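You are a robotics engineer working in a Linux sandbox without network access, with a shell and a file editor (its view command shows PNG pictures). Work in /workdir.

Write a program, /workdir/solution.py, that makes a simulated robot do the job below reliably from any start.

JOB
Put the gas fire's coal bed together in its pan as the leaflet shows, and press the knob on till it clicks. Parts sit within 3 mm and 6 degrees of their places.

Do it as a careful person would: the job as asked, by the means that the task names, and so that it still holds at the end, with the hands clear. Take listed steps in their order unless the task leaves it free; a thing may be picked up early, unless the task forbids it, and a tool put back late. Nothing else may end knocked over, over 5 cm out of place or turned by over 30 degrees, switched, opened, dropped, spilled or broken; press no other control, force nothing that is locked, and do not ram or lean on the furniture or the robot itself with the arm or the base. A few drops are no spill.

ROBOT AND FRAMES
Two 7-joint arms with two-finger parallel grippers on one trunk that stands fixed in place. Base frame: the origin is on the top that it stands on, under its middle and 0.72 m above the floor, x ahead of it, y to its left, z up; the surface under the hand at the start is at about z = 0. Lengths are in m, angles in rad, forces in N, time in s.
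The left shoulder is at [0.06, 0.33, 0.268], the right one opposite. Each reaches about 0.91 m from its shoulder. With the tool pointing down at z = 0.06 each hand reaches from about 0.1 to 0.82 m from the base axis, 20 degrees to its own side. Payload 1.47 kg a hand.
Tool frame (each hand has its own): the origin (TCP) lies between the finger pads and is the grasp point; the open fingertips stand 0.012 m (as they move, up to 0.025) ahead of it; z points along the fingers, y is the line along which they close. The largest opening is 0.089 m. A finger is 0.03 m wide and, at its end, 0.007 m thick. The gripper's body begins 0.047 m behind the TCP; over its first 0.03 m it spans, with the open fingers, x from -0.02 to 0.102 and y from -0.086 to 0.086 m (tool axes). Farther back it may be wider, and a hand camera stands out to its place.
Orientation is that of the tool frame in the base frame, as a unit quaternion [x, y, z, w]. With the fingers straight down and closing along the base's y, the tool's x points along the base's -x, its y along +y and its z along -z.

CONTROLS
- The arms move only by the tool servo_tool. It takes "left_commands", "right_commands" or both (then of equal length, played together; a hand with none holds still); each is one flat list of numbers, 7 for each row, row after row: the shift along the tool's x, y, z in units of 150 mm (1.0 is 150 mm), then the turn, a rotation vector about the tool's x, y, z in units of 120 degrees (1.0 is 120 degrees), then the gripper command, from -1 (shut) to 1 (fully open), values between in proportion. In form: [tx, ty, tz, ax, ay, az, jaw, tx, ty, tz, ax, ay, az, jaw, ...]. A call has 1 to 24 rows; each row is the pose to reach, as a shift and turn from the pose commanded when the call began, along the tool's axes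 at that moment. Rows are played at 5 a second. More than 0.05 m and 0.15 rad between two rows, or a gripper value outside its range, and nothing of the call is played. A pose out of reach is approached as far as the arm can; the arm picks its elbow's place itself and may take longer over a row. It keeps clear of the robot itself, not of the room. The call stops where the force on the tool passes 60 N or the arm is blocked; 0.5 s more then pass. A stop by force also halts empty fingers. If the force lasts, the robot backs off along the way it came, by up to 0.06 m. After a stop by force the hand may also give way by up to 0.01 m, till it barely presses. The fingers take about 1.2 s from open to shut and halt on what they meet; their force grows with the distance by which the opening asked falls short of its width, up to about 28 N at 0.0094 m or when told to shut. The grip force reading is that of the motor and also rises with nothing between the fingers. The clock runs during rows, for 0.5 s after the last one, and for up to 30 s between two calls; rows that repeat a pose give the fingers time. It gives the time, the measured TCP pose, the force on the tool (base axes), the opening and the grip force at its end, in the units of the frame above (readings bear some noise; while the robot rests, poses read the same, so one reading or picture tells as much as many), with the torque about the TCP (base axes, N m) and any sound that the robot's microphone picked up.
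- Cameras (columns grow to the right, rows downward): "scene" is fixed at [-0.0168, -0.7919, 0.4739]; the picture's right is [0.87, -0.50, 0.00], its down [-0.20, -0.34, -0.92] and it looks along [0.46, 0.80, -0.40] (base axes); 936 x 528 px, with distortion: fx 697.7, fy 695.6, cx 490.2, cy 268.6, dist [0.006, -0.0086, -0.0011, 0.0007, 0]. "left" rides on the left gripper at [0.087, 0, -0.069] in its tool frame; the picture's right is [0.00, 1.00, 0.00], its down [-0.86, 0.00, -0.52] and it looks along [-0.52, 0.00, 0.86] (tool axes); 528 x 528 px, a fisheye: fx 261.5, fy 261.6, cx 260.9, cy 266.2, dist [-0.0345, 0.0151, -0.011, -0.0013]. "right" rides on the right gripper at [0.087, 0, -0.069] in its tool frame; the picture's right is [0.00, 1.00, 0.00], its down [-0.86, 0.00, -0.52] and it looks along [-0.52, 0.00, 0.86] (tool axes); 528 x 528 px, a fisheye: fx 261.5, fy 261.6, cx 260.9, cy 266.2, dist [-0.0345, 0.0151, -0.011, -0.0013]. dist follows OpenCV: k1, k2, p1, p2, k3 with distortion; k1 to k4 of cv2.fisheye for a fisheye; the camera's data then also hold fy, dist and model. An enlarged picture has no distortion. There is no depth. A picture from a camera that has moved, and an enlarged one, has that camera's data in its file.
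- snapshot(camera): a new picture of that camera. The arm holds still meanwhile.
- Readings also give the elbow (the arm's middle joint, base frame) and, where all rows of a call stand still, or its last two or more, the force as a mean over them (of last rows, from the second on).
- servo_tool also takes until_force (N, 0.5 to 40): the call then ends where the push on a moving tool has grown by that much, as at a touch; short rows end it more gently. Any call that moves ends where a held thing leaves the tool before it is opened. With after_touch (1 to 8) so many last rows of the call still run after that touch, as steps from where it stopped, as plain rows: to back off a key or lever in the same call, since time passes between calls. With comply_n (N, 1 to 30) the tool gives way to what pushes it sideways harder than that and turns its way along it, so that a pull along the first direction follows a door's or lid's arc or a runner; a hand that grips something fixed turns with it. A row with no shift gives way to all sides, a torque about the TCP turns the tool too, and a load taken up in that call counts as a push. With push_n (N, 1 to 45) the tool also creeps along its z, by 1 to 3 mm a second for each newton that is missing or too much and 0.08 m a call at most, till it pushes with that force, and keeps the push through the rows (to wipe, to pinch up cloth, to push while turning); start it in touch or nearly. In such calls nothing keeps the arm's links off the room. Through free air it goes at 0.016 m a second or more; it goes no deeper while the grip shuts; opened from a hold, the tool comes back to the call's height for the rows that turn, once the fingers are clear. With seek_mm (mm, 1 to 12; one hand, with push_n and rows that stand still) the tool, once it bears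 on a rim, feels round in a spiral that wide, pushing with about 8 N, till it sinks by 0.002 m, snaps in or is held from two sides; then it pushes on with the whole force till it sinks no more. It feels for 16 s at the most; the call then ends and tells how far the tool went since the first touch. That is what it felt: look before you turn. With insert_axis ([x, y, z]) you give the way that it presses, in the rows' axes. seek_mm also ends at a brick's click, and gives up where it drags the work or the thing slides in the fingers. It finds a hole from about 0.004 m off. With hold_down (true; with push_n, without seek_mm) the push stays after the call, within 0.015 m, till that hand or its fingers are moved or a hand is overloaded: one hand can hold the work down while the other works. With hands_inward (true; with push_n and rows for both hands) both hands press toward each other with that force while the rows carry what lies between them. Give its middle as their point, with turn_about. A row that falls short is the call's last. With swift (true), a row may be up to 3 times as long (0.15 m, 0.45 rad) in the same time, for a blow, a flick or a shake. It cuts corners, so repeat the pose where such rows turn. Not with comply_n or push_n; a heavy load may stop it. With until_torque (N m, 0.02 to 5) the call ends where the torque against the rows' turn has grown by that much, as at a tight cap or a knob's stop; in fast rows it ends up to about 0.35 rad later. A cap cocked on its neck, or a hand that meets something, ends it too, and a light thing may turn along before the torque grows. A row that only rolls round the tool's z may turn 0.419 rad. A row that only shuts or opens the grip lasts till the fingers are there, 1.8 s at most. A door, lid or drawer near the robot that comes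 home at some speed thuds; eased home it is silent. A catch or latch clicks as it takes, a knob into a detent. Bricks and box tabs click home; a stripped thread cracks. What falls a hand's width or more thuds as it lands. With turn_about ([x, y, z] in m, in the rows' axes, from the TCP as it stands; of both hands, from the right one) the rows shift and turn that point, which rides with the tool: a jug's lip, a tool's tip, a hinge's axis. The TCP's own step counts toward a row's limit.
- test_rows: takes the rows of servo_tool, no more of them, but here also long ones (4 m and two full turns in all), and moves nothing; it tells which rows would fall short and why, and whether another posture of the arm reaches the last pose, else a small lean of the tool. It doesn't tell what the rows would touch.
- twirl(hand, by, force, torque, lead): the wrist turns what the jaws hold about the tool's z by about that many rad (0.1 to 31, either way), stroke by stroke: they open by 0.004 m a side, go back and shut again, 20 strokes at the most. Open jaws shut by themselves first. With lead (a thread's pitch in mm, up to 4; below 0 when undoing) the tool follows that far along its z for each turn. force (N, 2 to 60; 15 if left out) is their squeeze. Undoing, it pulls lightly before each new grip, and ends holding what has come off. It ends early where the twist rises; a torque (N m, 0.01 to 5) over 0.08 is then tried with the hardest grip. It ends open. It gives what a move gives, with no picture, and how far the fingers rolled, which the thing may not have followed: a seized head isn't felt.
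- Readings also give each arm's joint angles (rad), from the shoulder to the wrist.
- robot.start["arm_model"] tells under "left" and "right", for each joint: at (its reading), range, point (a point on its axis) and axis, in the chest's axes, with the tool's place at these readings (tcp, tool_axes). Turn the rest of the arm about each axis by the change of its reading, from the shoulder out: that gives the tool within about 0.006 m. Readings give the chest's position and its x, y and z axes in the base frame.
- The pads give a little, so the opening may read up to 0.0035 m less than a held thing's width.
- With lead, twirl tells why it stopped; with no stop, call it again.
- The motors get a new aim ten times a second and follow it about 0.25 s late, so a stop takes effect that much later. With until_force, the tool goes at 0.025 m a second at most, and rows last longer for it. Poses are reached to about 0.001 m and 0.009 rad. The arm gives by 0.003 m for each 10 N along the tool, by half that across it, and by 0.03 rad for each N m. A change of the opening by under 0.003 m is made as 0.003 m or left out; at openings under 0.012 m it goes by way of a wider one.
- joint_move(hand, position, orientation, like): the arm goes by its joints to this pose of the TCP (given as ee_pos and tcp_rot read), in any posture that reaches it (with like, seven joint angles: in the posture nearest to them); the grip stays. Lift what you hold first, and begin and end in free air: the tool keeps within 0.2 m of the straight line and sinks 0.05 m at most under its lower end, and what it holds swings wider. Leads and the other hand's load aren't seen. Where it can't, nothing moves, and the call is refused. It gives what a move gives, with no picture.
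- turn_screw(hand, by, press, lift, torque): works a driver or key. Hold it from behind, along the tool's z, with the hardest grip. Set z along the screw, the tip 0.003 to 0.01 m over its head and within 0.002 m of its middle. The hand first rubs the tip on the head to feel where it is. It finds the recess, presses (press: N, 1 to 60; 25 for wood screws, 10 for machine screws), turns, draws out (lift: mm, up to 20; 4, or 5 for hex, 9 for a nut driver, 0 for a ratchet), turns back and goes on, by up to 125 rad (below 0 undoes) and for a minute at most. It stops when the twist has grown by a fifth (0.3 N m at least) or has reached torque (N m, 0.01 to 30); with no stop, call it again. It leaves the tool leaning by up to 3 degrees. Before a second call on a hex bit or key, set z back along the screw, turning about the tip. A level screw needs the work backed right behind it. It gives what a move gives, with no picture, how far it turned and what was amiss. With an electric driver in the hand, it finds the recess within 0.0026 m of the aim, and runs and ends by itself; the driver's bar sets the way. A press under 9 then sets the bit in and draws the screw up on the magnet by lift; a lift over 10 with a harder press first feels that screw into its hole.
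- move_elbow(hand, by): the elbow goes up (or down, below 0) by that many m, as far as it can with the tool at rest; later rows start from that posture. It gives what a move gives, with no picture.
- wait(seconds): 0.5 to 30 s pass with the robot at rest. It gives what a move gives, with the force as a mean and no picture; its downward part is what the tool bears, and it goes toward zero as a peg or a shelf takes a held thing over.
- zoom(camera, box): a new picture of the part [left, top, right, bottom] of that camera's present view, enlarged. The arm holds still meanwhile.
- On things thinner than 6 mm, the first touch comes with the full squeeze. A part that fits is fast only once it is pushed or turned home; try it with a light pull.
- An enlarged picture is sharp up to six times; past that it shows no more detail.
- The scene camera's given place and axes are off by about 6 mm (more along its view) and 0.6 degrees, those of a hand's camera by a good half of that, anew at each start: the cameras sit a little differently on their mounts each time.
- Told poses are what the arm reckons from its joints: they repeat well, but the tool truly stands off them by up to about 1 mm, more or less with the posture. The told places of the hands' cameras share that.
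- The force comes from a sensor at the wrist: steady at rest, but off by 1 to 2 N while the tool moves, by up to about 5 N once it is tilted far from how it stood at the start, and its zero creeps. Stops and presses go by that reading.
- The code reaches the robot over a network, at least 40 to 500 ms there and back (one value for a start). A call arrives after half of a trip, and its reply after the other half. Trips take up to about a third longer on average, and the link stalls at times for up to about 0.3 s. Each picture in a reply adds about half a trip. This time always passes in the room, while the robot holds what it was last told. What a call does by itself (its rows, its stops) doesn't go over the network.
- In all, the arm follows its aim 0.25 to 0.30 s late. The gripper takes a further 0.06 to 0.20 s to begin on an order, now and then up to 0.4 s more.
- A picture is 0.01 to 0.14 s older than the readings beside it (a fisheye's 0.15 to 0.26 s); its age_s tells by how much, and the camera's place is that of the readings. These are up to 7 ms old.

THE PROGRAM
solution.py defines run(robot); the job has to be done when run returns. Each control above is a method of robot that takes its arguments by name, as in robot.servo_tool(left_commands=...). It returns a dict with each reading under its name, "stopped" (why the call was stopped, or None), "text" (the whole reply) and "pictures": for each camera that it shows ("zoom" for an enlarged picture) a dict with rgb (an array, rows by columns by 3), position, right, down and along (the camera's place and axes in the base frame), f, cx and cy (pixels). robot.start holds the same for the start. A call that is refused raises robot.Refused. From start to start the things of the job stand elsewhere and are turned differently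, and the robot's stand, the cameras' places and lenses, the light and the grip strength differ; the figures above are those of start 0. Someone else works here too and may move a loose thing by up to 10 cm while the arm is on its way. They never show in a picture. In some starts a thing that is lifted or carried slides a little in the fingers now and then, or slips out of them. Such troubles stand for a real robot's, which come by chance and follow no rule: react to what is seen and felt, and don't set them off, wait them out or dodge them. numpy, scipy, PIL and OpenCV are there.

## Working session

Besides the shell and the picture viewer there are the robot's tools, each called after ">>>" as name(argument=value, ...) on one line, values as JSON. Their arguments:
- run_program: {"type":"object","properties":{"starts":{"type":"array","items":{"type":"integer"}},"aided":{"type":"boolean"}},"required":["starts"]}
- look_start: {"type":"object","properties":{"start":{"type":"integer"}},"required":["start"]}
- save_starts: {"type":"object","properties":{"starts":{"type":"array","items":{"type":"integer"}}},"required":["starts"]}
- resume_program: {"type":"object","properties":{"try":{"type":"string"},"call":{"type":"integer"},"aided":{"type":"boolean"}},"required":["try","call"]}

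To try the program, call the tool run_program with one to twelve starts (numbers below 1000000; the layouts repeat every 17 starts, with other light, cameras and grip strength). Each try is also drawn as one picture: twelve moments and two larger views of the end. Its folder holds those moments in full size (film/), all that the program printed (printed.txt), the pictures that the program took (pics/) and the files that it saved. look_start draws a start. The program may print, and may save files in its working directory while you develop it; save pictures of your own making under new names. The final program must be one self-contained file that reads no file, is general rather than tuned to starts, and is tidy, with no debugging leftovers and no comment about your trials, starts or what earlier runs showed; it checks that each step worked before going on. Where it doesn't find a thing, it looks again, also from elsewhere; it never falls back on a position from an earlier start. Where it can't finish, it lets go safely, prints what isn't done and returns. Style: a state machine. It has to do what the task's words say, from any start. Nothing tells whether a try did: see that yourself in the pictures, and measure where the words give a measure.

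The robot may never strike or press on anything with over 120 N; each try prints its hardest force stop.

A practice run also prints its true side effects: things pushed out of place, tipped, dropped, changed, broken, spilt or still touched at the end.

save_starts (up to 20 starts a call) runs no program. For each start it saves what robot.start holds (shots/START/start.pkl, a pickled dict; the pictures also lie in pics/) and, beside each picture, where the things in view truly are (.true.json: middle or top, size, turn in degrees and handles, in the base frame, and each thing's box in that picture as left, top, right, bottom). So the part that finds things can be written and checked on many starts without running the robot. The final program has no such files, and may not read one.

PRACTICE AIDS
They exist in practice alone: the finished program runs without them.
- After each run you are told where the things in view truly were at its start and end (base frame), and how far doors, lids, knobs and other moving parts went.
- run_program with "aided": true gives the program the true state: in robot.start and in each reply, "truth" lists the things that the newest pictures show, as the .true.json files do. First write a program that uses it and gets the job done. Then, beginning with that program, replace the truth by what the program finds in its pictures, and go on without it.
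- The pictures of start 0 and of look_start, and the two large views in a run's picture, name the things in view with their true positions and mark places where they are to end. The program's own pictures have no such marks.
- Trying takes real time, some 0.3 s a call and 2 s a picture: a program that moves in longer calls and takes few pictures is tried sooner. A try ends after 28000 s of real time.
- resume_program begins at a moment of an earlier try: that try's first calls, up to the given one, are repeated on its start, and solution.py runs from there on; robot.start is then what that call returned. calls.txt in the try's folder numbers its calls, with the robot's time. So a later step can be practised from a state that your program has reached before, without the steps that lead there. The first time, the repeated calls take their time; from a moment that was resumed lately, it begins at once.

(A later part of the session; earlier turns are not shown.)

```bash
cd /workdir && cat src/c_view.py src/d_find.py
```

```text
# ---------------------------------------------------------------- pictures

CHROMA_GAIN = 2.2
GRIPPER_PATCH = np.s_[460:500, 200:320]


class View:
    """One picture with its camera. `told` is the camera's pose as the robot reports it."""

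    def __init__(self, picture, arm, tool, opening):
        self.arm, self.tool, self.opening = arm, tool, opening
        self.rgb = picture["rgb"]
        self.height, self.width = self.rgb.shape[:2]
        axes = np.array([picture["right"], picture["down"], picture["along"]], float).T
        self.told = pose(picture["position"], Rotation.from_matrix(axes).as_rotvec())
        self.f = np.array([picture["f"], picture.get("fy", picture["f"])], float)
        self.centre = np.array([picture["cx"], picture["cy"]], float)
        self.model, self.dist = picture.get("model"), picture.get("dist")
        log = np.log(cv2.GaussianBlur(self.rgb.astype(np.float32), (0, 0), 0.8) + 16.0)
        r, g, b = cv2.split(log)
        chroma = [cv2.GaussianBlur(c, (0, 0), 0.8) * CHROMA_GAIN for c in ((r - b) / 2.45, (2 * g - r - b) / 4.24)]
        self.colour = cv2.merge([(r + g + b) / 3] + chroma)
        if self.model == "fisheye":
            arm.grey = np.median(self.colour[GRIPPER_PATCH].reshape(-1, 3), axis=0)
        self.colour -= arm.grey

    @property
    def camera(self):
        return self.told @ self.arm.mount

    def project(self, P):
        """Pixels of points given in the camera's frame."""
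        x, y, z = P[..., 0], P[..., 1], P[..., 2]
        k = self.dist
        if self.model == "fisheye":
            r = np.hypot(x, y) + 1e-12
            angle = np.arctan2(r, z)
            s = np.minimum(angle, 1.3) ** 2
            scale = angle * (1 + s * (k[0] + s * (k[1] + s * (k[2] + s * k[3])))) / r
            u, v = x * scale, y * scale
        else:
            z = np.maximum(z, 1e-3)
            u, v = x / z, y / z
            if self.model == "radial":
                s = np.minimum(u * u + v * v, 2.0)
                scale = 1 + s * (k[0] + s * (k[1] + s * k[4]))
                u, v = (u * scale + 2 * k[2] * u * v + k[3] * (s + 2 * u * u),
                        v * scale + k[2] * (s + 2 * v * v) + 2 * k[3] * u * v)
        return np.stack([u, v], axis=-1) * self.f + self.centre

    def shows(self, uv, margin=3.0):
        ok = ((uv > margin) & (uv < np.array([self.width, self.height]) - 1 - margin)).all(axis=-1)
        if self.model == "fisheye":
            ok &= np.linalg.norm(uv - self.centre, axis=-1) < 266 - margin
        return ok

    def sample(self, uv, image=None):
        uv = uv.astype(np.float32)
        image = self.colour if image is None else image
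        return cv2.remap(image, uv[..., 0], uv[..., 1], cv2.INTER_LINEAR, borderMode=cv2.BORDER_REPLICATE)


def visible_edges(view, shape, relative, screens=()):
    """Edge rows of a shape that the view shows, and whether each is part of the outline.

    `relative` takes the shape's frame to the camera's; screens are (shape, relative) of things in the way."""
    eye = inv(relative)[:3, 3]
    e = shape.edges
    sight = unit(eye - e[:, :3])
    a, b = (e[:, 6:9] * sight).sum(1), (e[:, 9:12] * sight).sum(1)
    outline = (a > 0) != (b > 0)
    keep = outline | ((a > 0.04) & (b > 0.04) & (e[:, 12] == 0))
    keep &= np.abs((e[:, 3:6] * sight).sum(1)) < 0.985
    seen = apply(relative, e[:, :3])
    keep &= (seen[:, 2] > 0.01) & view.shows(view.project(seen))
    index = np.flatnonzero(keep)
    index = index[~shape.hides(eye, e[index, :3] + 0.7 * MM * sight[index], -0.05 * MM)]
    for other, other_relative in screens:
        back = inv(other_relative)
        towards = apply(back @ relative, e[index, :3] + 2.5 * MM * sight[index])
        index = index[~other.hides(back[:3, 3], towards, 0.8 * MM)]
    return e[index], outline[index]


def edge_pixels(view, edges, relative):
    """Pixel, unit normal in the picture and pixels per metre of each edge point."""
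    seen = apply(relative, edges[:, :3])
    uv = view.project(seen)
    along = unit(view.project(seen + 0.2 * MM * edges[:, 3:6] @ relative[:3, :3].T) - uv)
    depth = np.linalg.norm(seen, axis=1) if view.model == "fisheye" else seen[:, 2]
    return uv, np.c_[-along[:, 1], along[:, 0]], view.f[0] / depth


def edge_peaks(view, uv, normal, reach, count=3):
    """The strongest colour steps across each edge point: offsets in pixels and strengths."""
    half = int(np.clip(math.ceil(reach), 3, 60)) + 1
    steps = np.arange(-half, half + 1.0)
    along = np.c_[normal[:, 1], -normal[:, 0]]
    line = uv[:, None] + steps[None, :, None] * normal[:, None]
    profile = sum(view.sample(line + s * along[:, None]) for s in (-3.0, -1.5, 0.0, 1.5, 3.0)) / 5
    strength = np.linalg.norm(profile[:, 2:] - profile[:, :-2], axis=2) / 2
    left, mid, right = strength[:, :-2], strength[:, 1:-1], strength[:, 2:]
    peak = np.where((mid > left) & (mid >= right), mid, 0.0)
    offset = steps[2:-2] + 0.5 * (left - right) / np.minimum(left - 2 * mid + right, -1e-6)
    best = np.argsort(-peak, axis=1)[:, :count]
    return np.take_along_axis(offset, best, 1), np.take_along_axis(peak, best, 1)


class Sighting:
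    """A shape in one view. `relative(x)` gives its pose in the camera's frame for the unknowns x."""

    def __init__(self, view, shape, relative, screens=(), weight=1.0):
        self.view, self.shape, self.relative, self.screens, self.weight = view, shape, relative, screens, weight

    def measure(self, x, reach):
        relative = self.relative(x)
        self.edges, self.outline = visible_edges(self.view, self.shape, relative, self.screens)
        if len(self.edges):
            self.uv, self.normal, self.scale = edge_pixels(self.view, self.edges, relative)
            self.offsets, self.strength = edge_peaks(self.view, self.uv, self.normal, reach * self.scale.max() + 2)

    def moved(self, x):
        """How far each edge point has gone across its edge since it was measured, in pixels."""
        uv = self.view.project(apply(self.relative(x), self.edges[:, :3]))
        return ((uv - self.uv) * self.normal).sum(1)

    def match(self, x, slack):
        """Gap (m) to the best colour step for each edge point, and the trust in it."""
        gaps = (self.offsets - self.moved(x)[:, None]) / self.scale[:, None]
        slack = np.hypot(slack, 0.7 / self.scale)[:, None]
        clear = self.strength ** 2 / (self.strength ** 2 + 0.018 ** 2)
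        trust = clear * np.exp(-0.5 * (gaps / slack) ** 2)
        best = np.argmax(trust * np.sqrt(self.strength), axis=1)[:, None]
        return np.take_along_axis(gaps, best, 1)[:, 0], np.take_along_axis(trust, best, 1)[:, 0]

    def support(self, x):
        """The share of the edges that the picture bears out; the worst borne out direction counts most."""
        trust, weight = self.match(x, 0.6 * MM)[1], self.edges[:, 13]
        angles = np.arange(12) * math.pi / 12
        facing = (self.normal @ [np.cos(angles), np.sin(angles)]) ** 6 * weight[:, None]
        overall = trust @ weight / weight.sum()
        return math.sqrt(overall * ((trust @ facing + overall) / (facing.sum(axis=0) + 1)).min())


class Fit:
    """Least squares over edge matches, from coarse to fine. The unknowns start at 0 with the given spreads."""

    def __init__(self, sightings, spread, reaches=(6, 3, 1.5), start=None):
        spread = np.asarray(spread, float)
        self.x = np.zeros(len(spread)) if start is None else np.array(start, float)
        self.spread = spread
        for reach in np.array(reaches) * MM:
            for s in sightings:
                s.measure(self.x, reach)
            seen = [s for s in sightings if len(s.edges)]
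            slopes = [self.slope(s) for s in seen]
            for slack in (0.6 * reach, 0.45 * reach, 0.3 * reach, 0.3 * reach):
                self.step(seen, slopes, slack)
        self.score = sum(s.support(self.x) * s.edges[:, 13].sum() for s in seen)
        self.score /= sum(s.edges[:, 13].sum() for s in seen) + 1e-9

    def slope(self, s):
        base = s.moved(self.x)
        return np.stack([s.moved(self.x + 1e-5 * d) - base for d in np.eye(len(self.x))], 1) / 1e-5 / s.scale[:, None]

    def step(self, seen, slopes, slack):
        H, g = np.diag(self.spread ** -2.0), -self.x / self.spread ** 2
        for s, J in zip(seen, slopes):
            gap, trust = s.match(self.x, slack)
            w = s.weight * trust * s.edges[:, 13] / ((0.8 * MM) ** 2 + (1.5 / s.scale) ** 2)
            H = H + J.T @ (J * w[:, None])
            g = g + J.T @ (w * gap)
        self.x = self.x + np.linalg.solve(H, g)
        self.spread_left = np.sqrt(np.diag(np.linalg.inv(H)))


# ---------------------------------------------------------------- finding things

GRAIN = 0.002
EDGE_SAMPLES = 110
RESTING = np.array([8, 8, 1.5, 0.1, 0.1, 150]) * MM


def likeness(colours, paints):
    """How well colours match one of these paints, from 0 to 1."""
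    off = np.min([(((colours - mean) / spread) ** 2).sum(axis=-1) for mean, spread in paints], axis=0)
    return 1 / (1 + (off / 6) ** 2)


def screens_for(view, thing, others):
    """What may hide parts of a thing in a view: the hand, and other things near the line of sight."""
    eye, back = view.camera[:3, 3], inv(view.camera)
    screens = [(hand_screen(mm(view.opening)), back @ view.tool)]
    sight = unit(thing.middle - eye)
    for other in others:
        if np.linalg.norm(np.cross(other.middle - eye, sight)) < other.kind.radius + thing.kind.radius:
            screens.append((other.kind.shape, back @ other.pose))
    return screens


def paint_match(view, thing, screens):
    """How well the picture has the thing's colour where it should be, and the share of it that is in view."""
    points = apply(inv(view.camera) @ thing.pose, thing.kind.inner)
    uv = view.project(points)
    seen = view.shows(uv) & (points[:, 2] > 0.01)
    for shape, relative in screens:
        seen &= ~shape.hides(inv(relative)[:3, 3], apply(inv(relative), points))
    if not seen.any():
        return 0.0, 0.0
    return float(likeness(view.sample(uv[None, seen])[0], thing.kind.paints).mean()), float(seen.mean())


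def refine(views, thing, others, spread=RESTING, reaches=(8, 4, 2, 1.5)):
    """The thing moved to where its edges match the views best, with a score for that match."""
    def moved(x):
        return nudged(thing.pose, x, thing.middle)

    sightings = [Sighting(view, thing.kind.shape, lambda x, back=inv(view.camera): back @ moved(x),
                          screens_for(view, thing, others)) for view in views]
    fit = Fit(sightings, spread, reaches)
    found = Thing(thing.kind, moved(fit.x))
    paint, share = np.array([paint_match(s.view, found, s.screens) for s in sightings]).T
    found.score = fit.score * min(1.0, 1.4 * (paint @ share) / (share.sum() + 1e-9)) * min(1.0, 3 * share.sum())
    found.info = (round(fit.score, 2), paint.round(2), share.round(2))
    return found


def best_of(views, guesses, others, spread=RESTING, reaches=(5, 3, 1.5)):
    return max((refine(views, guess, others, spread, reaches) for guess in guesses), key=lambda thing: thing.score)


def spun(thing, count=18):
    """A thing in several turns about the upright through its middle."""
    turns = np.outer(np.arange(count) * 2 * math.pi / count, (0, 0, 0, 0, 0, 1))
    return [Thing(thing.kind, nudged(thing.pose, turn, thing.middle)) for turn in turns]


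def calibrate(views, pan, others):
    """How a camera sits on its hand and where the pan is, from views of the pan and of the open fingers."""
    def back(x, view):
        return inv(view.told @ pose(x[6:9], x[9:12]))

    sightings = []
    for view in views:
        sightings += [Sighting(view, PAN.shape, lambda x, v=view: back(x, v) @ nudged(pan.pose, x, pan.middle),
                               screens_for(view, pan, others)),
                      Sighting(view, open_fingers(), lambda x, v=view: back(x, v) @ v.tool)]
    spread = np.array([8, 8, 8, 0.3, 0.3, 30, 2.5, 2.5, 2.5, 5, 5, 5]) * MM
    rough = max((Fit(sightings[::2], spread, (first, 10, 7, 5, 3, 2)) for first in (20, 14, 7)), key=lambda f: f.score)
    along_tool = inv(views[0].told)[:3, :3] @ views[0].tool[:3, 2]
    starts = [rough.x + d * np.r_[-UP, 0, 0, 0, along_tool, 0, 0, 0] for d in (-0.004, 0.0, 0.004)]
    fit = max((Fit(sightings, spread, (4, 3, 2, 1.5, 1.5), start) for start in starts), key=lambda f: f.score)
    return pose(fit.x[6:9], fit.x[9:12]), Thing(PAN, nudged(pan.pose, fit.x, pan.middle), fit.score)


class Overhead:
    """A view redrawn on the table's plane, with the direction of the edge at each place."""

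    def __init__(self, view, table):
        self.view, self.table, self.eye = view, table, view.camera[:3, 3]
        self.half = int(min(1.9 * (self.eye[2] - table), 0.56) / GRAIN)
        steps = np.arange(-self.half, self.half + 1) * GRAIN
        x, y = np.meshgrid(self.eye[0] + steps, self.eye[1] + steps)
        ground = np.stack([x, y, np.full_like(x, table)], axis=-1)
        uv = view.project(apply(inv(view.camera), ground))
        self.colour = view.sample(uv)
        coarse = apply(inv(view.tool), ground[::3, ::3])
        hidden = hand_screen(mm(view.opening)).hides(apply(inv(view.tool), self.eye), coarse.reshape(-1, 3), 2 * MM)
        hidden = cv2.resize(hidden.reshape(coarse.shape[:2]).astype(np.uint8), x.shape) > 0
        self.seen = (view.shows(uv, 6) & ~hidden).astype(np.float32)
        gx, gy = (cv2.Sobel(self.colour, cv2.CV_32F, *d, scale=1 / 8) for d in ((1, 0), (0, 1)))
        xx, yy, xy = (gx * gx).sum(2), (gy * gy).sum(2), (gx * gy).sum(2)
        double_angle = cv2.merge([xx - yy, 2 * xy]) * (self.seen / (xx + yy + 0.035 ** 2))[..., None]
        double_angle = 1.6 * cv2.GaussianBlur(double_angle, (0, 0), 1.6)
        double_angle /= np.maximum(np.linalg.norm(double_angle, axis=2, keepdims=True), 1.0)
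        self.edges = np.dstack([double_angle, self.seen])

    def sample(self, image, x, y, z):
        """The image's values for points given from the eye."""
        scale = float(self.table - self.eye[2]) / GRAIN / z
        return cv2.remap(image, x * scale + self.half, y * scale + self.half, cv2.INTER_NEAREST)

    def match(self, kind, paint, places, T):
        """How well a thing at pose T, shifted to each of the places, matches the edges and its colour."""
        e = kind.shape.edges
        pick = np.searchsorted(np.cumsum(e[:, 13]), (np.arange(EDGE_SAMPLES) + 0.5) / EDGE_SAMPLES * e[:, 13].sum())
        point, along, face_a, face_b = (e[pick, i:i + 3] @ T[:3, :3].T for i in (0, 3, 6, 9))
        point, outline_only = point + T[:3, 3] - self.eye, e[pick, 12] > 0
        point, along, face_a, face_b, places = (a.astype(np.float32) for a in (point, along, face_a, face_b, places))
        a, b = (places @ face[:, :2].T + (point * face).sum(1) < 0 for face in (face_a, face_b))
        visible = (a != b) | (a & b & ~outline_only)
        x, y, z = places[:, :1] + point[:, 0], places[:, 1:] + point[:, 1], point[:, 2]
        u, v = along[:, 0] * z - x * along[:, 2], along[:, 1] * z - y * along[:, 2]
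        found = self.sample(self.edges, x, y, z)
        agree = (found[..., 0] * (v * v - u * u) - 2 * found[..., 1] * u * v) / (u * u + v * v + 1e-9)
        weight = visible * np.where(a != b, np.float32(1.0), np.float32(0.5))
        edges = (agree * weight).sum(1) / np.maximum((found[..., 2] * weight).sum(1), 0.7 * weight.sum(1) + 1e-6)
        inner = (apply(T, kind.inner) - self.eye).astype(np.float32)
        colour = self.sample(paint, places[:, :1] + inner[:, 0], places[:, 1:] + inner[:, 1], inner[:, 2])
        return edges * np.minimum(1.0, 0.25 + colour.mean(axis=1))

    def candidates(self, kind, rest, allowed, count):
        """The likeliest poses of a thing that lies like `rest`, at places for which `allowed` holds."""
        paint = (likeness(self.colour, kind.paints) * self.seen).astype(np.float32)
        rest = shifted(rest, -apply(rest, kind.middle) * (1, 1, 0))
        middle = apply(rest, kind.middle)
        pitch = 0.004 + 0.02 * kind.radius
        steps = np.arange(-self.half * GRAIN, self.half * GRAIN, pitch)
        x, y = np.meshgrid(self.eye[0] + steps, self.eye[1] + steps)
        near = cv2.GaussianBlur(paint, (0, 0), 0.15 * kind.radius / GRAIN)
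        near = self.sample(near, *(np.float32(a) for a in (x - self.eye[0], y - self.eye[1], middle[2] - self.eye[2])))
        likely = (near > 0.2) & (np.hypot(x - self.eye[0], y - self.eye[1]) < 0.3 + 0.5 * kind.radius)
        places = np.c_[x[likely], y[likely]]
        places = places[allowed(np.c_[places, np.full(len(places), middle[2])])]
        if not len(places):
            return []
        span = math.pi if kind.turns == 2 and abs(rest[2, 0]) < 0.1 and lean_of(rest) < 0.1 else 2 * math.pi
        turns = math.ceil(span * kind.radius / pitch / 1.5)
        poses = [flat(0, 0, 0, span * i / turns) @ rest for i in range(turns)]
        scores = np.array([self.match(kind, paint, places, T) for T in poses])
        found = []
        while len(found) < count and scores.max() > 0.2:
            turn, place = np.unravel_index(scores.argmax(), scores.shape)
            found.append(Thing(kind, shifted(poses[turn], (*places[place], 0)), float(scores.max())))
            similar = np.abs(wrap((np.arange(turns) - turn) * span / turns, span)) < (0.5 if kind.turns else 4)
            scores[np.ix_(similar, np.linalg.norm(places - places[place], axis=1) < 0.025)] = 0
        return found


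def in_sight(view, thing):
    """Whether a view shows a thing from near enough to judge it."""
    seen = apply(inv(view.camera), thing.middle)
    return 0.02 < seen[2] and np.linalg.norm(seen) < 0.5 + thing.kind.radius and view.shows(view.project(seen), 10)


def collide(a, b):
    """Whether two things cannot both be where they are said to be."""
    if {a.kind, b.kind} in SOCKETS:
        return False
    return min(a.gap(apply(b.pose, b.kind.inner)), b.gap(apply(a.pose, a.kind.inner))) < -0.003


def turned_from(thing, where):
    """The angle by which a thing is turned from a pose, leaving out turns that make no difference."""
    step = inv(where) @ thing.pose
    if not thing.kind.turns:
        return lean_of(step)
    return math.hypot(lean_of(step), wrap(yaw_of(step), 2 * math.pi / thing.kind.turns))


def alike(a, b, distance=0.008, angle=0.15):
    return np.linalg.norm(a.middle - b.middle) < distance and turned_from(a, b.pose) < angle


def colours_around(views, thing, table):
    """The colours that the views show on the table round a thing."""
    points = ring(mm(thing.kind.radius) + 25, 0, n=36) + (*thing.middle[:2], table)
    colours = []
    for view in views:
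        uv = view.project(apply(inv(view.camera), points))
        back = inv(view.tool)
        seen = view.shows(uv) & ~hand_screen(mm(view.opening)).hides(apply(back, view.camera[:3, 3]), apply(back, points))
        colours.append(view.sample(uv[None])[0][seen])
    return np.vstack(colours)
```

```bash
cd /workdir && cat src/e_arm.py src/f_plan.py
```

```text
# ---------------------------------------------------------------- the arms

ROW_SHIFT, ROW_TURN = 0.04, 0.13
ROWS_PER_CALL = 20
WRIST_BACK, WRIST_OFFSET = 0.247, 0.076
ARM_LONGEST, MOST_TWIST = 0.642, 2.75
PARKED_JOINTS = [-1.0, -0.6, 0.0, 2.25, 0.0, 1.45, 0.0]


def between(a, b, share):
    turn = pose(rotvec=share * rotvec_of(inv(a) @ b))
    return shifted(a @ turn, share * (b[:3, 3] - a[:3, 3]))


def apart(a, b):
    """Distance and angle between two poses."""
    return np.linalg.norm(a[:3, 3] - b[:3, 3]), np.linalg.norm(rotvec_of(inv(a) @ b))


def line(a, b, step=ROW_SHIFT):
    distance, angle = apart(a, b)
    n = max(1, math.ceil(max(distance / step, angle / ROW_TURN)))
    return [between(a, b, (i + 1) / n) for i in range(n)]


class Arm:
    """One arm: its readings, the pose it was last told to take, and the calls that move it."""

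    def __init__(self, robot, readings, name):
        self.robot, self.readings, self.name = robot, readings, name
        self.side = 1 if name == "left" else -1
        chest = np.array(robot.start["chest position"])
        self.shoulder = chest + np.array(robot.start["arm_model"][name]["point"][0]) @ robot.start["chest axes"]
        self.aim = self.tool
        self.order = self.opening
        self.mount = np.eye(4)
        self.grey = np.zeros(3)
        self.heard = []
        self.parked = self.placed([0.3, self.side, 0.34, 0, 0, 0])

    def read(self, key):
        return self.readings[f"{self.name}_{key}"]

    @property
    def tool(self):
        return pose(self.read("ee_pos"), Rotation.from_quat(self.read("tcp_rot")).as_rotvec())

    @property
    def opening(self):
        return float(np.clip(self.read("grip_width"), 0, FULL_OPENING))

    def call(self, control, **arguments):
        reply = getattr(self.robot, control)(**arguments)
        self.readings.update(reply)
        if reply.get("heard"):
            self.heard.append(str(reply["heard"]))
        return reply

    def rows(self, poses):
        jaw = 2 * self.order / FULL_OPENING - 1
        numbers, turn = [], np.zeros(3)
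        for step in (inv(self.aim) @ p for p in poses):
            short = rotvec_of(step)
            turn = min((short, short - 2 * math.pi * unit(short)), key=lambda r: np.linalg.norm(r - turn))
            numbers += [*step[:3, 3] / 0.15, *turn / math.radians(120), jaw]
        return {f"{self.name}_commands": [float(n) for n in numbers]}

    def play(self, poses, **options):
        """Go through the poses. Tells whether the last one was reached."""
        for first in range(0, len(poses), ROWS_PER_CALL):
            chunk = poses[first:first + ROWS_PER_CALL]
            reply = self.call("servo_tool", **self.rows(chunk), **options)
            distance, angle = apart(chunk[-1], self.tool)
            self.aim = chunk[-1] if distance < 0.9 * MM and angle < 0.007 else self.tool
            if reply["stopped"] or distance > 8 * MM or angle > 0.06:
                return False
        return True

    def move(self, target, step=ROW_SHIFT, **options):
        return self.play(line(self.aim, target, step), **options)

    def grip(self, opening):
        self.order = min(opening, FULL_OPENING)
        self.call("servo_tool", **self.rows([self.aim]))

    def unwind(self):
        """Go by the joints to the parking pose, with the elbow up."""
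        try:
            self.call("joint_move", hand=self.name, position=self.parked[:3, 3].tolist(), like=PARKED_JOINTS,
                      orientation=Rotation.from_matrix(self.parked[:3, :3]).as_quat().tolist())
        except self.robot.Refused:
            return
        self.aim = self.tool

    def rest(self, seconds=0.5):
        self.call("wait", seconds=seconds)

    def can_follow(self, poses):
        """Ask the robot whether it can go through these poses; it moves nothing."""
        picks = np.unique(np.linspace(0, len(poses) - 1, 24).round().astype(int))
        try:
            return "fall short" not in self.robot.test_rows(**self.rows([poses[i] for i in picks]))["text"]
        except self.robot.Refused:
            return False

    def polar(self, T):
        """A pose as radius, bearing and height from the shoulder, the hand's tilt and its twist."""
        x, y = T[:2, 3] - self.shoulder[:2]
        bearing = math.atan2(y, x)
        local = flat(0, 0, 0, -bearing) @ T @ TOOL_DOWN
        tilt = unit(np.cross(UP, local[:3, 2])) * lean_of(local)
        twist = yaw_of(pose(rotvec=-tilt) @ local)
        if abs(twist) > MOST_TWIST + 0.1:
            wrist = self.side * self.read("joint angles")[6]
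            twist = wrist + wrap(twist - wrist)
        return np.r_[math.hypot(x, y), bearing, T[2, 3], tilt[:2], twist]

    def placed(self, polar):
        radius, bearing, height, tilt_x, tilt_y, twist = polar
        hand = pose((radius, 0, height), (tilt_x, tilt_y, 0)) @ flat(0, 0, 0, twist) @ TOOL_DOWN
        return flat(*self.shoulder[:2], 0, bearing) @ hand

    def sweep(self, corners):
        """Poses along polar corners, near enough to each other to be rows."""
        poses = []
        for a, b in zip(corners, corners[1:]):
            d = np.abs(b - a)
            length = math.hypot(d[0], d[2], d[1] * max(a[0], b[0]))
            angle = abs(b[1] + b[5] - a[1] - a[5]) + math.hypot(d[3], d[4]) + 0.6 * d[1]
            n = math.ceil(max(length / ROW_SHIFT, angle / ROW_TURN) - 1e-6)
            poses += [self.placed(a + (b - a) * (i + 1) / n) for i in range(n)]
        return poses

    def stretch(self, T):
        """How far the wrist is from the shoulder with the tool at T."""
        wrist = T[:3, 3] - WRIST_BACK * T[:3, 2] - self.shoulder
        along = wrist @ T[:3, 2]
        return math.hypot(along, np.linalg.norm(wrist - along * T[:3, 2]) - WRIST_OFFSET)

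    def strain(self, T):
        """How awkward a pose is for this arm; infinite where it is out of reach."""
        stretch, (_, bearing, _, _, _, twist) = self.stretch(T), self.polar(T)
        from_column = np.linalg.norm((T[:3, 3] - WRIST_BACK * T[:3, 2] - self.shoulder)[:2])
        if stretch > ARM_LONGEST or from_column < 0.175 or abs(twist) > MOST_TWIST or abs(bearing) > 2.3:
            return math.inf
        cramped, far = max(0.0, 0.22 - from_column) / 0.012, max(0.0, stretch - 0.55) / 0.05
        return cramped ** 2 + far ** 2 + (twist / 1.8) ** 4 + max(0.0, -self.side * bearing - 0.9) * 2

    def look(self):
        """A picture of the hand's camera, taken at rest."""
        self.rest()
        picture = self.robot.snapshot(camera=self.name)["pictures"][self.name]
        return View(picture, self, self.tool, self.opening)


# ---------------------------------------------------------------- planning

HIGHEST, CLEAR = 0.42, 0.025
LOOK_HEIGHT = 0.07
HOVER = 0.012
ROOMS_TO_GRIP = ((0.020, 0.0), (0.008, 3.0))
ROOM_TO_RELEASE = 0.010

COLUMN = Kind("column", Shape().solid(np.vstack([ring(64, -20, n=12), ring(64, 12, n=12)]), 0.0)
              .solid(np.vstack([ring(46, z, n=12) for z in (0, 330)]), 0.0))
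MAST = Kind("mast", Shape().solid(np.vstack([ring(50, z, n=12) for z in (0, 100)]), 0.0)
            .solid(np.vstack([ring(25, z, n=12) for z in (0, 700)]), 0.0))


def clearance(points, things):
    return min((thing.gap(points) for thing in things), default=1.0)


def whole_hand(opening):
    return np.vstack(hand_points(mm(opening)))


def raised(T, height):
    return shifted(T, height * UP)


def grip_pose(kind, grip):
    """The tool's pose in the part's frame for one of its grips."""
    point, heading, lean = grip[0], math.radians(grip[1]), math.radians(grip[2])
    tips = np.array(point) * MM + 0.015 * abs(math.sin(lean)) * UP
    return tool_pose(tips, heading, lean) @ pose((0, 0, -fingertip(kind.width)))


def same_places(kind, where):
    """The poses in which a part fills the same place."""
    count = kind.turns or 24
    return [where @ flat(0, 0, 0, 2 * math.pi * i / count) for i in range(count)]


def crowding(T, opening, things, table):
    """The cost of coming straight down to T among these things; infinite where the hand would touch one."""
    fingers, body = (apply(T, p) for p in hand_points(mm(opening)))
    if body[:, 2].min() < table + 0.008:
        return math.inf
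    points = np.vstack([fingers, body])
    gap = clearance(np.vstack([points + h * UP for h in (0, 0.02, 0.05, 0.08)]), things)
    return math.inf if gap < 0.002 else (max(0.0, 0.016 - gap) / 0.005) ** 2


def route(arm, start, end, points, things):
    """Ways from start to end, the lowest first, on which these points of the tool keep clear of the things."""
    a, b = arm.polar(start), arm.polar(end)
    at_ends = min(CLEAR, *(0.8 * clearance(apply(T, points), things) for T in (start, end)))
    tight = []
    for height in np.arange(max(a[2], b[2]), max(HIGHEST, a[2], b[2]) + 0.01, 0.03):
        for farthest in (1.0, 0.5, 0.36):
            out, over = a.copy(), b.copy()
            for corner in (out, over):
                corner[2] = height
                corner[0] = np.clip(corner[0], 0.25 if abs(a[1] - b[1]) > 0.3 else 0.0, farthest)
                while arm.stretch(arm.placed(corner)) > ARM_LONGEST and corner[0] > 0.3:
                    corner[0] -= 0.005
            poses = arm.sweep([a, out, over, b]) or [end]
            passed = poses + [between(p, q, 0.5) for p, q in zip([start] + poses, poses)]
            near = [T for T in passed if min(apart(T, start)[0], apart(T, end)[0]) < 0.05]
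            far = [T for T in passed if min(apart(T, start)[0], apart(T, end)[0]) >= 0.05]
            gaps = [clearance(np.vstack([apply(T, points) for T in part]), things) if part else 1.0
                    for part in (near, far)]
            if gaps[0] >= at_ends and gaps[1] >= CLEAR:
                yield poses
            elif min(gaps) > min(at_ends, 0.004):
                tight.append((-sum(gaps), len(tight), poses))
    for way in sorted(tight):
        yield way[2]


def viewpoints(arm, target, distance, things, heading=None):
    """Tool poses from which the hand's camera looks down on a point, the handiest first."""
    choices = []
    for towards in np.radians(range(0, 360, 30)):
        for lean in (0.0, -0.3, 0.3):
            for farther in (0.0, 0.06):
                T = tool_pose(target, towards, lean) @ pose((-0.07, 0, -distance - farther))
                cost = arm.strain(T) + 3 * abs(lean) + 20 * farther + 0.3 * abs(arm.polar(T)[5] - arm.polar(arm.aim)[5])
                if heading is not None:
                    cost += 4 * abs(wrap(towards - heading))
                if cost < math.inf and clearance(apply(T, whole_hand(FULL_OPENING)), things) > CLEAR:
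                    choices.append((cost, len(choices), T))
    return [T for _, _, T in sorted(choices)]


Move = collections.namedtuple("Move", "cost thing arm grip opening place")


def seat_moves(arm, thing, seat, others, table):
    """The ways in which an arm can take an upright part to its seat."""
    kind, moves, costs = thing.kind, [], {}
    for grip in kind.grips:
        G = grip_pose(kind, grip)
        pick = thing.pose @ G
        cost = max(arm.strain(pick), arm.strain(raised(pick, LOOK_HEIGHT))) + abs(grip[2]) / 10 + abs(grip[0][0]) / 8
        if cost == math.inf:
            continue
        picking, room = min((crowding(pick, kind.width + room, others, table) + extra, room)
                            for room, extra in ROOMS_TO_GRIP)
        places = []
        for turn, place in enumerate(same_places(kind, seat)):
            T = place @ G
            key = tuple(T.round(4).ravel() + 0.0)
            if key not in costs:
                costs[key] = max(arm.strain(T), arm.strain(raised(T, LOOK_HEIGHT)))
                if costs[key] < math.inf:
                    costs[key] += crowding(T, kind.width + ROOM_TO_RELEASE, others, table)
            places.append((costs[key] + (2.0 if turn and kind is COAL else 0.0), turn, place))
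        placing, _, place = min(places)
        moves.append(Move(cost + picking + placing, thing, arm, G, kind.width + room, place))
    return [move for move in moves if move.cost < math.inf]
```

```bash
cd /workdir && cat src/g_scene.py; cat devlog.py rep.py
```

```text
# ---------------------------------------------------------------- what is known, and looking for the rest

SURE, FAIR, FAINT = 0.55, 0.42, 0.25
LOOSE = np.array([8, 8, 8, 120, 120, 150]) * MM
SURVEY = [(0.36, bearing, -1.3) for bearing in (0.75, 0.0, -0.75)]
WIDER_SURVEY = [(0.25, bearing, 0.0) for bearing in (-1.1, 0.0, 1.1)] + [(0.46, bearing, 0.0) for bearing in (0.5, -0.4)]


class Scene:
    """The things found so far, and the moves of the arms that serve to look at them."""

    def __init__(self, arms):
        self.arms = arms
        self.robot_parts = [Thing(COLUMN, pose((*arm.shoulder[:2], 0))) for arm in arms] + [Thing(MAST, pose())]
        self.things, self.seated, self.ruled_out = [], [], []
        self.pan, self.table, self.ground = None, 0.0, None
        self.active = arms[0]

    def of_kind(self, kind):
        return [thing for thing in self.things if thing.kind is kind]

    def others(self, thing):
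        return [other for other in self.things + self.robot_parts if other is not thing]

    def shift_pan(self, where):
        for thing in self.seated:
            thing.pose = where @ inv(self.pan.pose) @ thing.pose
        self.pan.pose = where

    # -- moving about

    def travel(self, arm, end, held=None, in_hand=None):
        """Go to a pose round all known things. Tells whether the tool got there."""
        points = whole_hand(max(arm.opening, arm.order if held is None else 0.0))
        if held:
            points = np.vstack([points, apply(in_hand, held.kind.shape.edges[::3, :3])])
        for poses in itertools.islice(route(arm, arm.aim, end, points, self.others(held)), 6):
            if arm.can_follow(poses):
                return arm.play(poses)
        return False

    def park(self, arm):
        if apart(arm.aim, arm.parked)[0] > 0.01 and not self.travel(arm, arm.parked):
            arm.move(raised(arm.aim, max(0.0, arm.parked[2, 3] - arm.aim[2, 3])))
        strange = np.abs(np.array(arm.read("joint angles")) - PARKED_JOINTS).max() > 1.2
        if (strange or apart(arm.aim, arm.parked)[0] > 0.01) and arm.aim[2, 3] > 0.3:
            arm.unwind()

    def use(self, arm):
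        """Make room for an arm."""
        for other in self.arms:
            if other is not arm:
                self.park(other)
        self.active = arm

    def look_at(self, target, distance, heading=None):
        """A view down on a point by the handier arm, or None."""
        def bother(arm):
            return np.linalg.norm(target[:2] - arm.shoulder[:2]) + (0.0 if arm is self.active else 0.35)

        for arm in sorted(self.arms, key=bother):
            for T in viewpoints(arm, target, distance, self.others(None), heading)[:3]:
                self.use(arm)
                if self.travel(arm, T):
                    return arm.look()
        return None

    def survey(self, arm, stations):
        self.use(arm)
        arm.order = FULL_OPENING
        poses = [arm.placed([radius, arm.side * bearing, 0.34, 0, 0, arm.side * twist])
                 for radius, bearing, twist in stations]
        return [arm.look() for T in poses if self.travel(arm, T)]

    # -- finding

    def within_reach(self, points):
        ok = np.zeros(len(points), bool)
        for arm in self.arms:
            ok |= np.linalg.norm(points[:, :2] - arm.shoulder[:2], axis=1) < 0.72
        return ok & (points[:, 0] > -0.05)

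    def on_ground(self, views, thing):
        """From 0 to 1: how far the top round a thing looks like the top that the pan stands on."""
        if self.ground is None or thing.kind is LEAFLET or self.pan.gap(thing.middle[None]) < thing.kind.radius:
            return 1.0
        colours = colours_around(views, thing, self.table)
        return min(1.0, 0.3 + 2 * likeness(colours, [self.ground]).mean()) if len(colours) else 0.5

    def guesses(self, views, kind, rests, near=None):
        """Things of a kind that the views seem to show besides the known ones, the likeliest first."""
        known = self.others(None)

        def free(points):
            ok = self.within_reach(points)
            if near is not None:
                ok &= np.linalg.norm(points[:, :2] - near[:2], axis=1) < 0.2
            for other in known:
                ok &= other.kind.shape.depth_of(apply(inv(other.pose), points)) < 0.002
            return ok

        spread = RESTING if self.pan else RESTING * (1, 1, 5, 1, 1, 1)
        seeds = [refine([view], guess, known, spread) for view in views for rest in rests
                 for guess in overhead_of(view, self.table).candidates(kind, raised(rest, self.table), free, 4)]
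        seeds.sort(key=lambda thing: -thing.score)
        if kind in HOLDERS:
            holder, places = HOLDERS[kind]
            seeds = [Thing(kind, thing.pose @ place) for thing in self.of_kind(holder) for place in places] + seeds
        tried, found = [], []
        for seed in seeds:
            showing = [view for view in views if in_sight(view, seed)]
            if showing and len(tried) < 10 and not any(alike(seed, other) for other in tried + self.ruled_out):
                tried.append(seed)
                thing = refine(showing, seed, known, spread, (6, 3, 1.5))
                thing.score *= self.on_ground(showing, thing)
                if thing.score > FAINT and not any(collide(thing, other) for other in known):
                    found.append(thing)
        return sorted(found, key=lambda thing: -thing.score)

    def closer(self, guess):
        """A thing as two near views from different sides show it."""
        views = []
        for turn in (1.0, -1.0):
            bearing = self.active.polar(guess.pose)[1]
            views += filter(None, [self.look_at(guess.middle, 0.07 + guess.kind.radius, bearing + turn)])
        if not views:
            return guess
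        starts = spun(guess, 18 if guess.kind is COAL else 2)
        thing = best_of(views, starts, self.others(guess), RESTING, (10, 5, 3, 1.5))
        thing.score *= self.on_ground(views, thing)
        return thing

    def find(self, kind, views, near=None):
        """Look for one more thing of a kind in these views, and from close by where they leave doubt."""
        for guess in self.guesses(views, kind, rests_of(kind), near)[:2]:
            thing = guess if guess.score > SURE or kind in (PAN, LEAFLET) else self.closer(guess)
            if thing.score > FAIR and not any(collide(thing, other) for other in self.others(None)):
                self.things.append(thing)
                return thing
            self.ruled_out.append(guess)
        return None

    def hunt(self, kind, near=None):
        """Look for a thing of a kind afresh: round a point if one is given, then all over the table."""
        self.ruled_out = []
        if near is not None:
            target = np.r_[near[:2], self.table]
            bearing = self.active.polar(pose(target))[1]
            views = [view for turn in (0.9, -0.9) if (view := self.look_at(target, 0.22, bearing + turn))]
            if thing := self.find(kind, views, near):
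                return thing
        for stations in (SURVEY, WIDER_SURVEY):
            for arm in sorted(self.arms, key=lambda arm: arm is not self.active):
                if thing := self.find(kind, self.survey(arm, stations)):
                    return thing
        return None

    def calibrate(self, arm):
        """Look at the pan from three sides to learn how the hand's camera sits. Gives the views, or None."""
        self.use(arm)
        radius, bearing = arm.polar(self.pan.pose)[:2]
        views = []
        for twist, tilt_x, tilt_y, distance in ((-1.5, -0.3, 0, 0.27), (1.5, 0.3, 0, 0.27), (0, 0, -0.25, 0.19)):
            over = arm.placed([radius, bearing, self.table, tilt_x, tilt_y, twist]) @ pose((-0.04, 0, -distance))
            polar = arm.polar(over)
            polar[0] = max(polar[0], 0.2)
            while polar[0] > 0.2 and (arm.stretch(arm.placed(polar)) > ARM_LONGEST - 0.04 or clearance(
                    apply(arm.placed(polar), whole_hand(FULL_OPENING)), self.others(None)) < CLEAR):
                polar[0] -= 0.01
            if self.travel(arm, arm.placed(polar)):
                views.append(arm.look())
        if len(views) < 2:
            return None
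        mount, pan = calibrate(views, self.pan, self.others(self.pan))
        if pan.score < SURE:
            return None
        arm.mount, self.pan.pose, self.table = mount, pan.pose, pan.pose[2, 3]
        self.ground = (np.median(colours_around(views, pan, self.table), axis=0), (0.45, 0.15, 0.05))
        return views

    # -- checking

    def recheck(self, view, thing):
        """Bring a thing's pose up to date from a near view. Tells whether it is still about there."""
        tilted = lean_of(thing.pose) > 0.03
        starts = [thing] + (spun(thing)[1:] if thing.kind is COAL and not tilted else [])
        seen = best_of([view], starts, self.others(thing), RESTING * (0.5, 0.5, 1, 1, 1, 0.5))
        if seen.score > FAIR:
            thing.pose = seen.pose
        return seen.score > FAIR


def overhead_of(view, table):
    return Overhead(view, table)


def rests_of(kind):
    """The ways in which a thing may lie, with the table's top at height 0."""
    return [pose((0, 0, 0.008 if kind in HOLDERS else 0.0))]


import pickle as _pickle, time as _time, traceback as _tb
np.set_printoptions(precision=2,suppress=True,linewidth=200)
_F=open("dev.txt","w")
def say(*a): print(*a,file=_F,flush=True)
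KINDS={k.name:k for k in (PAN,RACK,STAND,PLAQUE,SUPPORT,CHEEK,FRET,COAL,KNOB)}; KINDS["gas fire leaflet"]=LEAFLET
class Spy:
    def __init__(s, robot):
        s.r=robot; s.start=robot.start; s.Refused=robot.Refused; s.n=0; s.log=[]; s.tag=""; s.job=None
        s.st={k:v for k,v in robot.start.items() if k not in("pictures","arm_model","text")}; s.truth=robot.start.get("truth") or []; s.low={}
    def __getattr__(s, name):
        f=getattr(s.r,name)
        def g(**kw):
            s.n+=1
            try: r=f(**kw)
            except s.Refused as e: say("      REFUSED",name,s.n,str(e)[:200]); raise
            if name=="test_rows" and "fall short" in r["text"]: say("      test_rows",s.n,r["text"][:160].replace("\n"," "))
            if name=="joint_move": say("      joint_move",kw["hand"],s.n,r["stopped"])
            pass
            if name not in("snapshot","zoom","test_rows"):
                s.st.update({k:v for k,v in r.items() if k not in("pictures","text","truth")})
                if r.get("heard"): say("      HEARD",r["heard"],"call",s.n)
                if r.get("stopped") and "as much as was asked" not in r["stopped"]: say("      STOPPED call",s.n,r["stopped"][:100])
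                for h in("left","right"):
                    if h+"_elbow" in r and r[h+"_elbow"][2]<s.low.get(h,(9,))[0]: s.low[h]=(r[h+"_elbow"][2],s.n)
            if r.get("pictures"):
                s.truth=r.get("truth") or []; j=s.job
                k=list(r["pictures"])[0]
                s.log.append(dict(n=s.n,tag=s.tag,cam=kw.get("camera"),key=k,st=dict(s.st),truth=s.truth,pic={a:b for a,b in r["pictures"][k].items() if a!="rgb"},
                    things=[(t.kind.name,t.pose.copy(),t in j.scene.seated,j.move is not None and t is j.move.thing) for t in j.scene.things],mounts={a.name:a.mount for a in j.arms},in_hand=j.in_hand,table=j.scene.table,ground=j.scene.ground))
            return r
        return g
    def off(s,t):
        ts=[x for x in s.truth if KINDS.get(x["name"]) is t.kind]
        if not ts: return ""
        P=apply(t.pose,t.kind.shape.corners); c=t.middle
        x=min(ts,key=lambda x:np.linalg.norm(c-x["centre"])); e=(c-x["centre"])*1000
        if t.kind is COAL: e=(apply(t.pose,(0,0,0.021))-x["centre"])*1000
        return "err %s tilt %.0f/%s dyaw %.0f"%(e.round(1),math.degrees(lean_of(t.pose)),x["tilt"],math.degrees(wrap(yaw_of(t.pose)-math.radians(x["yaw"]),2*math.pi/(t.kind.turns or 1))))
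def _wrap(cls,name,after):
    f=getattr(cls,name)
    def g(self,*a,**k):
        r=f(self,*a,**k); after(self,r,*a,**k); return r
    setattr(cls,name,g)
def _t(t): return "%s %.2f at %s lean %.0f"%(t.kind.name,t.score,(t.middle*1000).round(),math.degrees(lean_of(t.pose))) if t else "None"
def run(robot):
    spy=Spy(robot); job=spy.job=Job(spy); t0=_time.process_time(); seq=[]
    _wrap(Scene,"guesses",lambda s,r,v,k,*a,**kw: say("    guesses",k.name,len(v),[(round(float(t.score),2),(t.middle*1000).round().astype(int).tolist()) for t in r[:3]]))
    _wrap(Scene,"closer",lambda s,r,g,*a: say("    closer",_t(r),spy.off(r)))
    _wrap(Scene,"calibrate",lambda s,r,a: say("    calib",a.name,bool(r),(a.mount[:3,3]*1000).round(1),(rotvec_of(a.mount)*1000).round(1),spy.off(s.pan)))
    _wrap(Scene,"travel",lambda s,r,a,*x,**k: r or say("      travel failed",a.name,a.polar(a.aim),a.polar(x[0]),"call",spy.n))
    _wrap(Scene,"recheck",lambda s,r,v,t: say("    recheck",r,spy.off(t)))
    def watched(j,r):
        if r is None: say("    not held",j.move.arm.opening); return
        d=j.in_hand@j.move.grip; say("    held %.2f"%j.move.thing.score,"slid",(d[:3,3]*1000).round(1),np.degrees(rotvec_of(d)).round(1),spy.off(j.move.thing))
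    _wrap(Job,"watch_part",watched)
    _wrap(Job,"sits",lambda j,r,t,seat: say("    sits",r,getattr(j,"info",None),spy.off(t)))
    try:
        state=job.start
        while state:
            name=state.__name__; m=job.move; spy.tag=name+(" "+m.thing.kind.name if m and name not in("choose","inspect") else "")
            if name not in("choose","lift","release"): say(spy.tag,"call",spy.n,"t %.0f cpu %.0f"%(spy.st["time"],_time.process_time()-t0))
            state=state(); seq.append(name)
            if name=="insert": say("    short %.1f"%(1000*getattr(job,"short",9)),"pan",spy.off(job.scene.pan))
            if name=="look_again": say("    TRUTH",[(x["centre"],x["size"],x["yaw"],x["tilt"]) for x in spy.truth if KINDS.get(x["name"]) is m.thing.kind])
            if name=="choose" and state.__name__=="approach": m=job.move; say("CHOSE",m.thing.kind.name,m.arm.name,"cost %.1f"%m.cost,"lean %.0f"%math.degrees(lean_of(m.grip@TOOL_DOWN)),"open %.3f"%m.opening)
    except Exception: say(_tb.format_exc()); print("CRASH",_tb.format_exc()[-300:])
    finally:
        say("END",job.trouble or "ok","calls",spy.n,"pics",len(spy.log),"t %.0f cpu %.0f"%(spy.st["time"],_time.process_time()-t0),"elbows",spy.low,{k:seq.count(k) for k in("grasp","insert","feel_in","lost","look_again","press")})
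        _pickle.dump(spy.log,open("log.pkl","wb"))
import sys,glob,re
for d in sorted(glob.glob('runs/'+sys.argv[1]+'*')):
    L=open(d+'/dev.txt').read().split('\n'); print('==',d[5:],re.sub(r"elbows.*?\}","",L[-2])[:170]); state=''
    for l in L[:-2]:
        if l and not l.startswith(' '): state=l
        show=any(k in l for k in('TRUTH','not held','travel failed','REFUSED','sits False','recheck False','Traceback','Error','thud','calib left False','calib right False')) or ('STOPPED' in l) or (l.startswith('    short') and float(l.split()[1])>4)
        m=re.search(r'held (\S+) slid \[(.*?)\] \[(.*?)\] err \[(.*?)\] tilt (\d+)/(\d+)',l)
        if m:
            sl=[float(x) for x in m[2].split()]; er=[float(x) for x in m[4].split()]
            if max(map(abs,er))>3.5 or abs(int(m[5])-int(m[6]))>2 or float(m[1])<0.5 or (len(sys.argv)>2 and max(map(abs,sl))>3): show=True
        if show: print('  ',' '.join(state.split()[:3])[:22],'|',re.sub(r'np.float64|array|  +',' ',l.strip())[:170])
```

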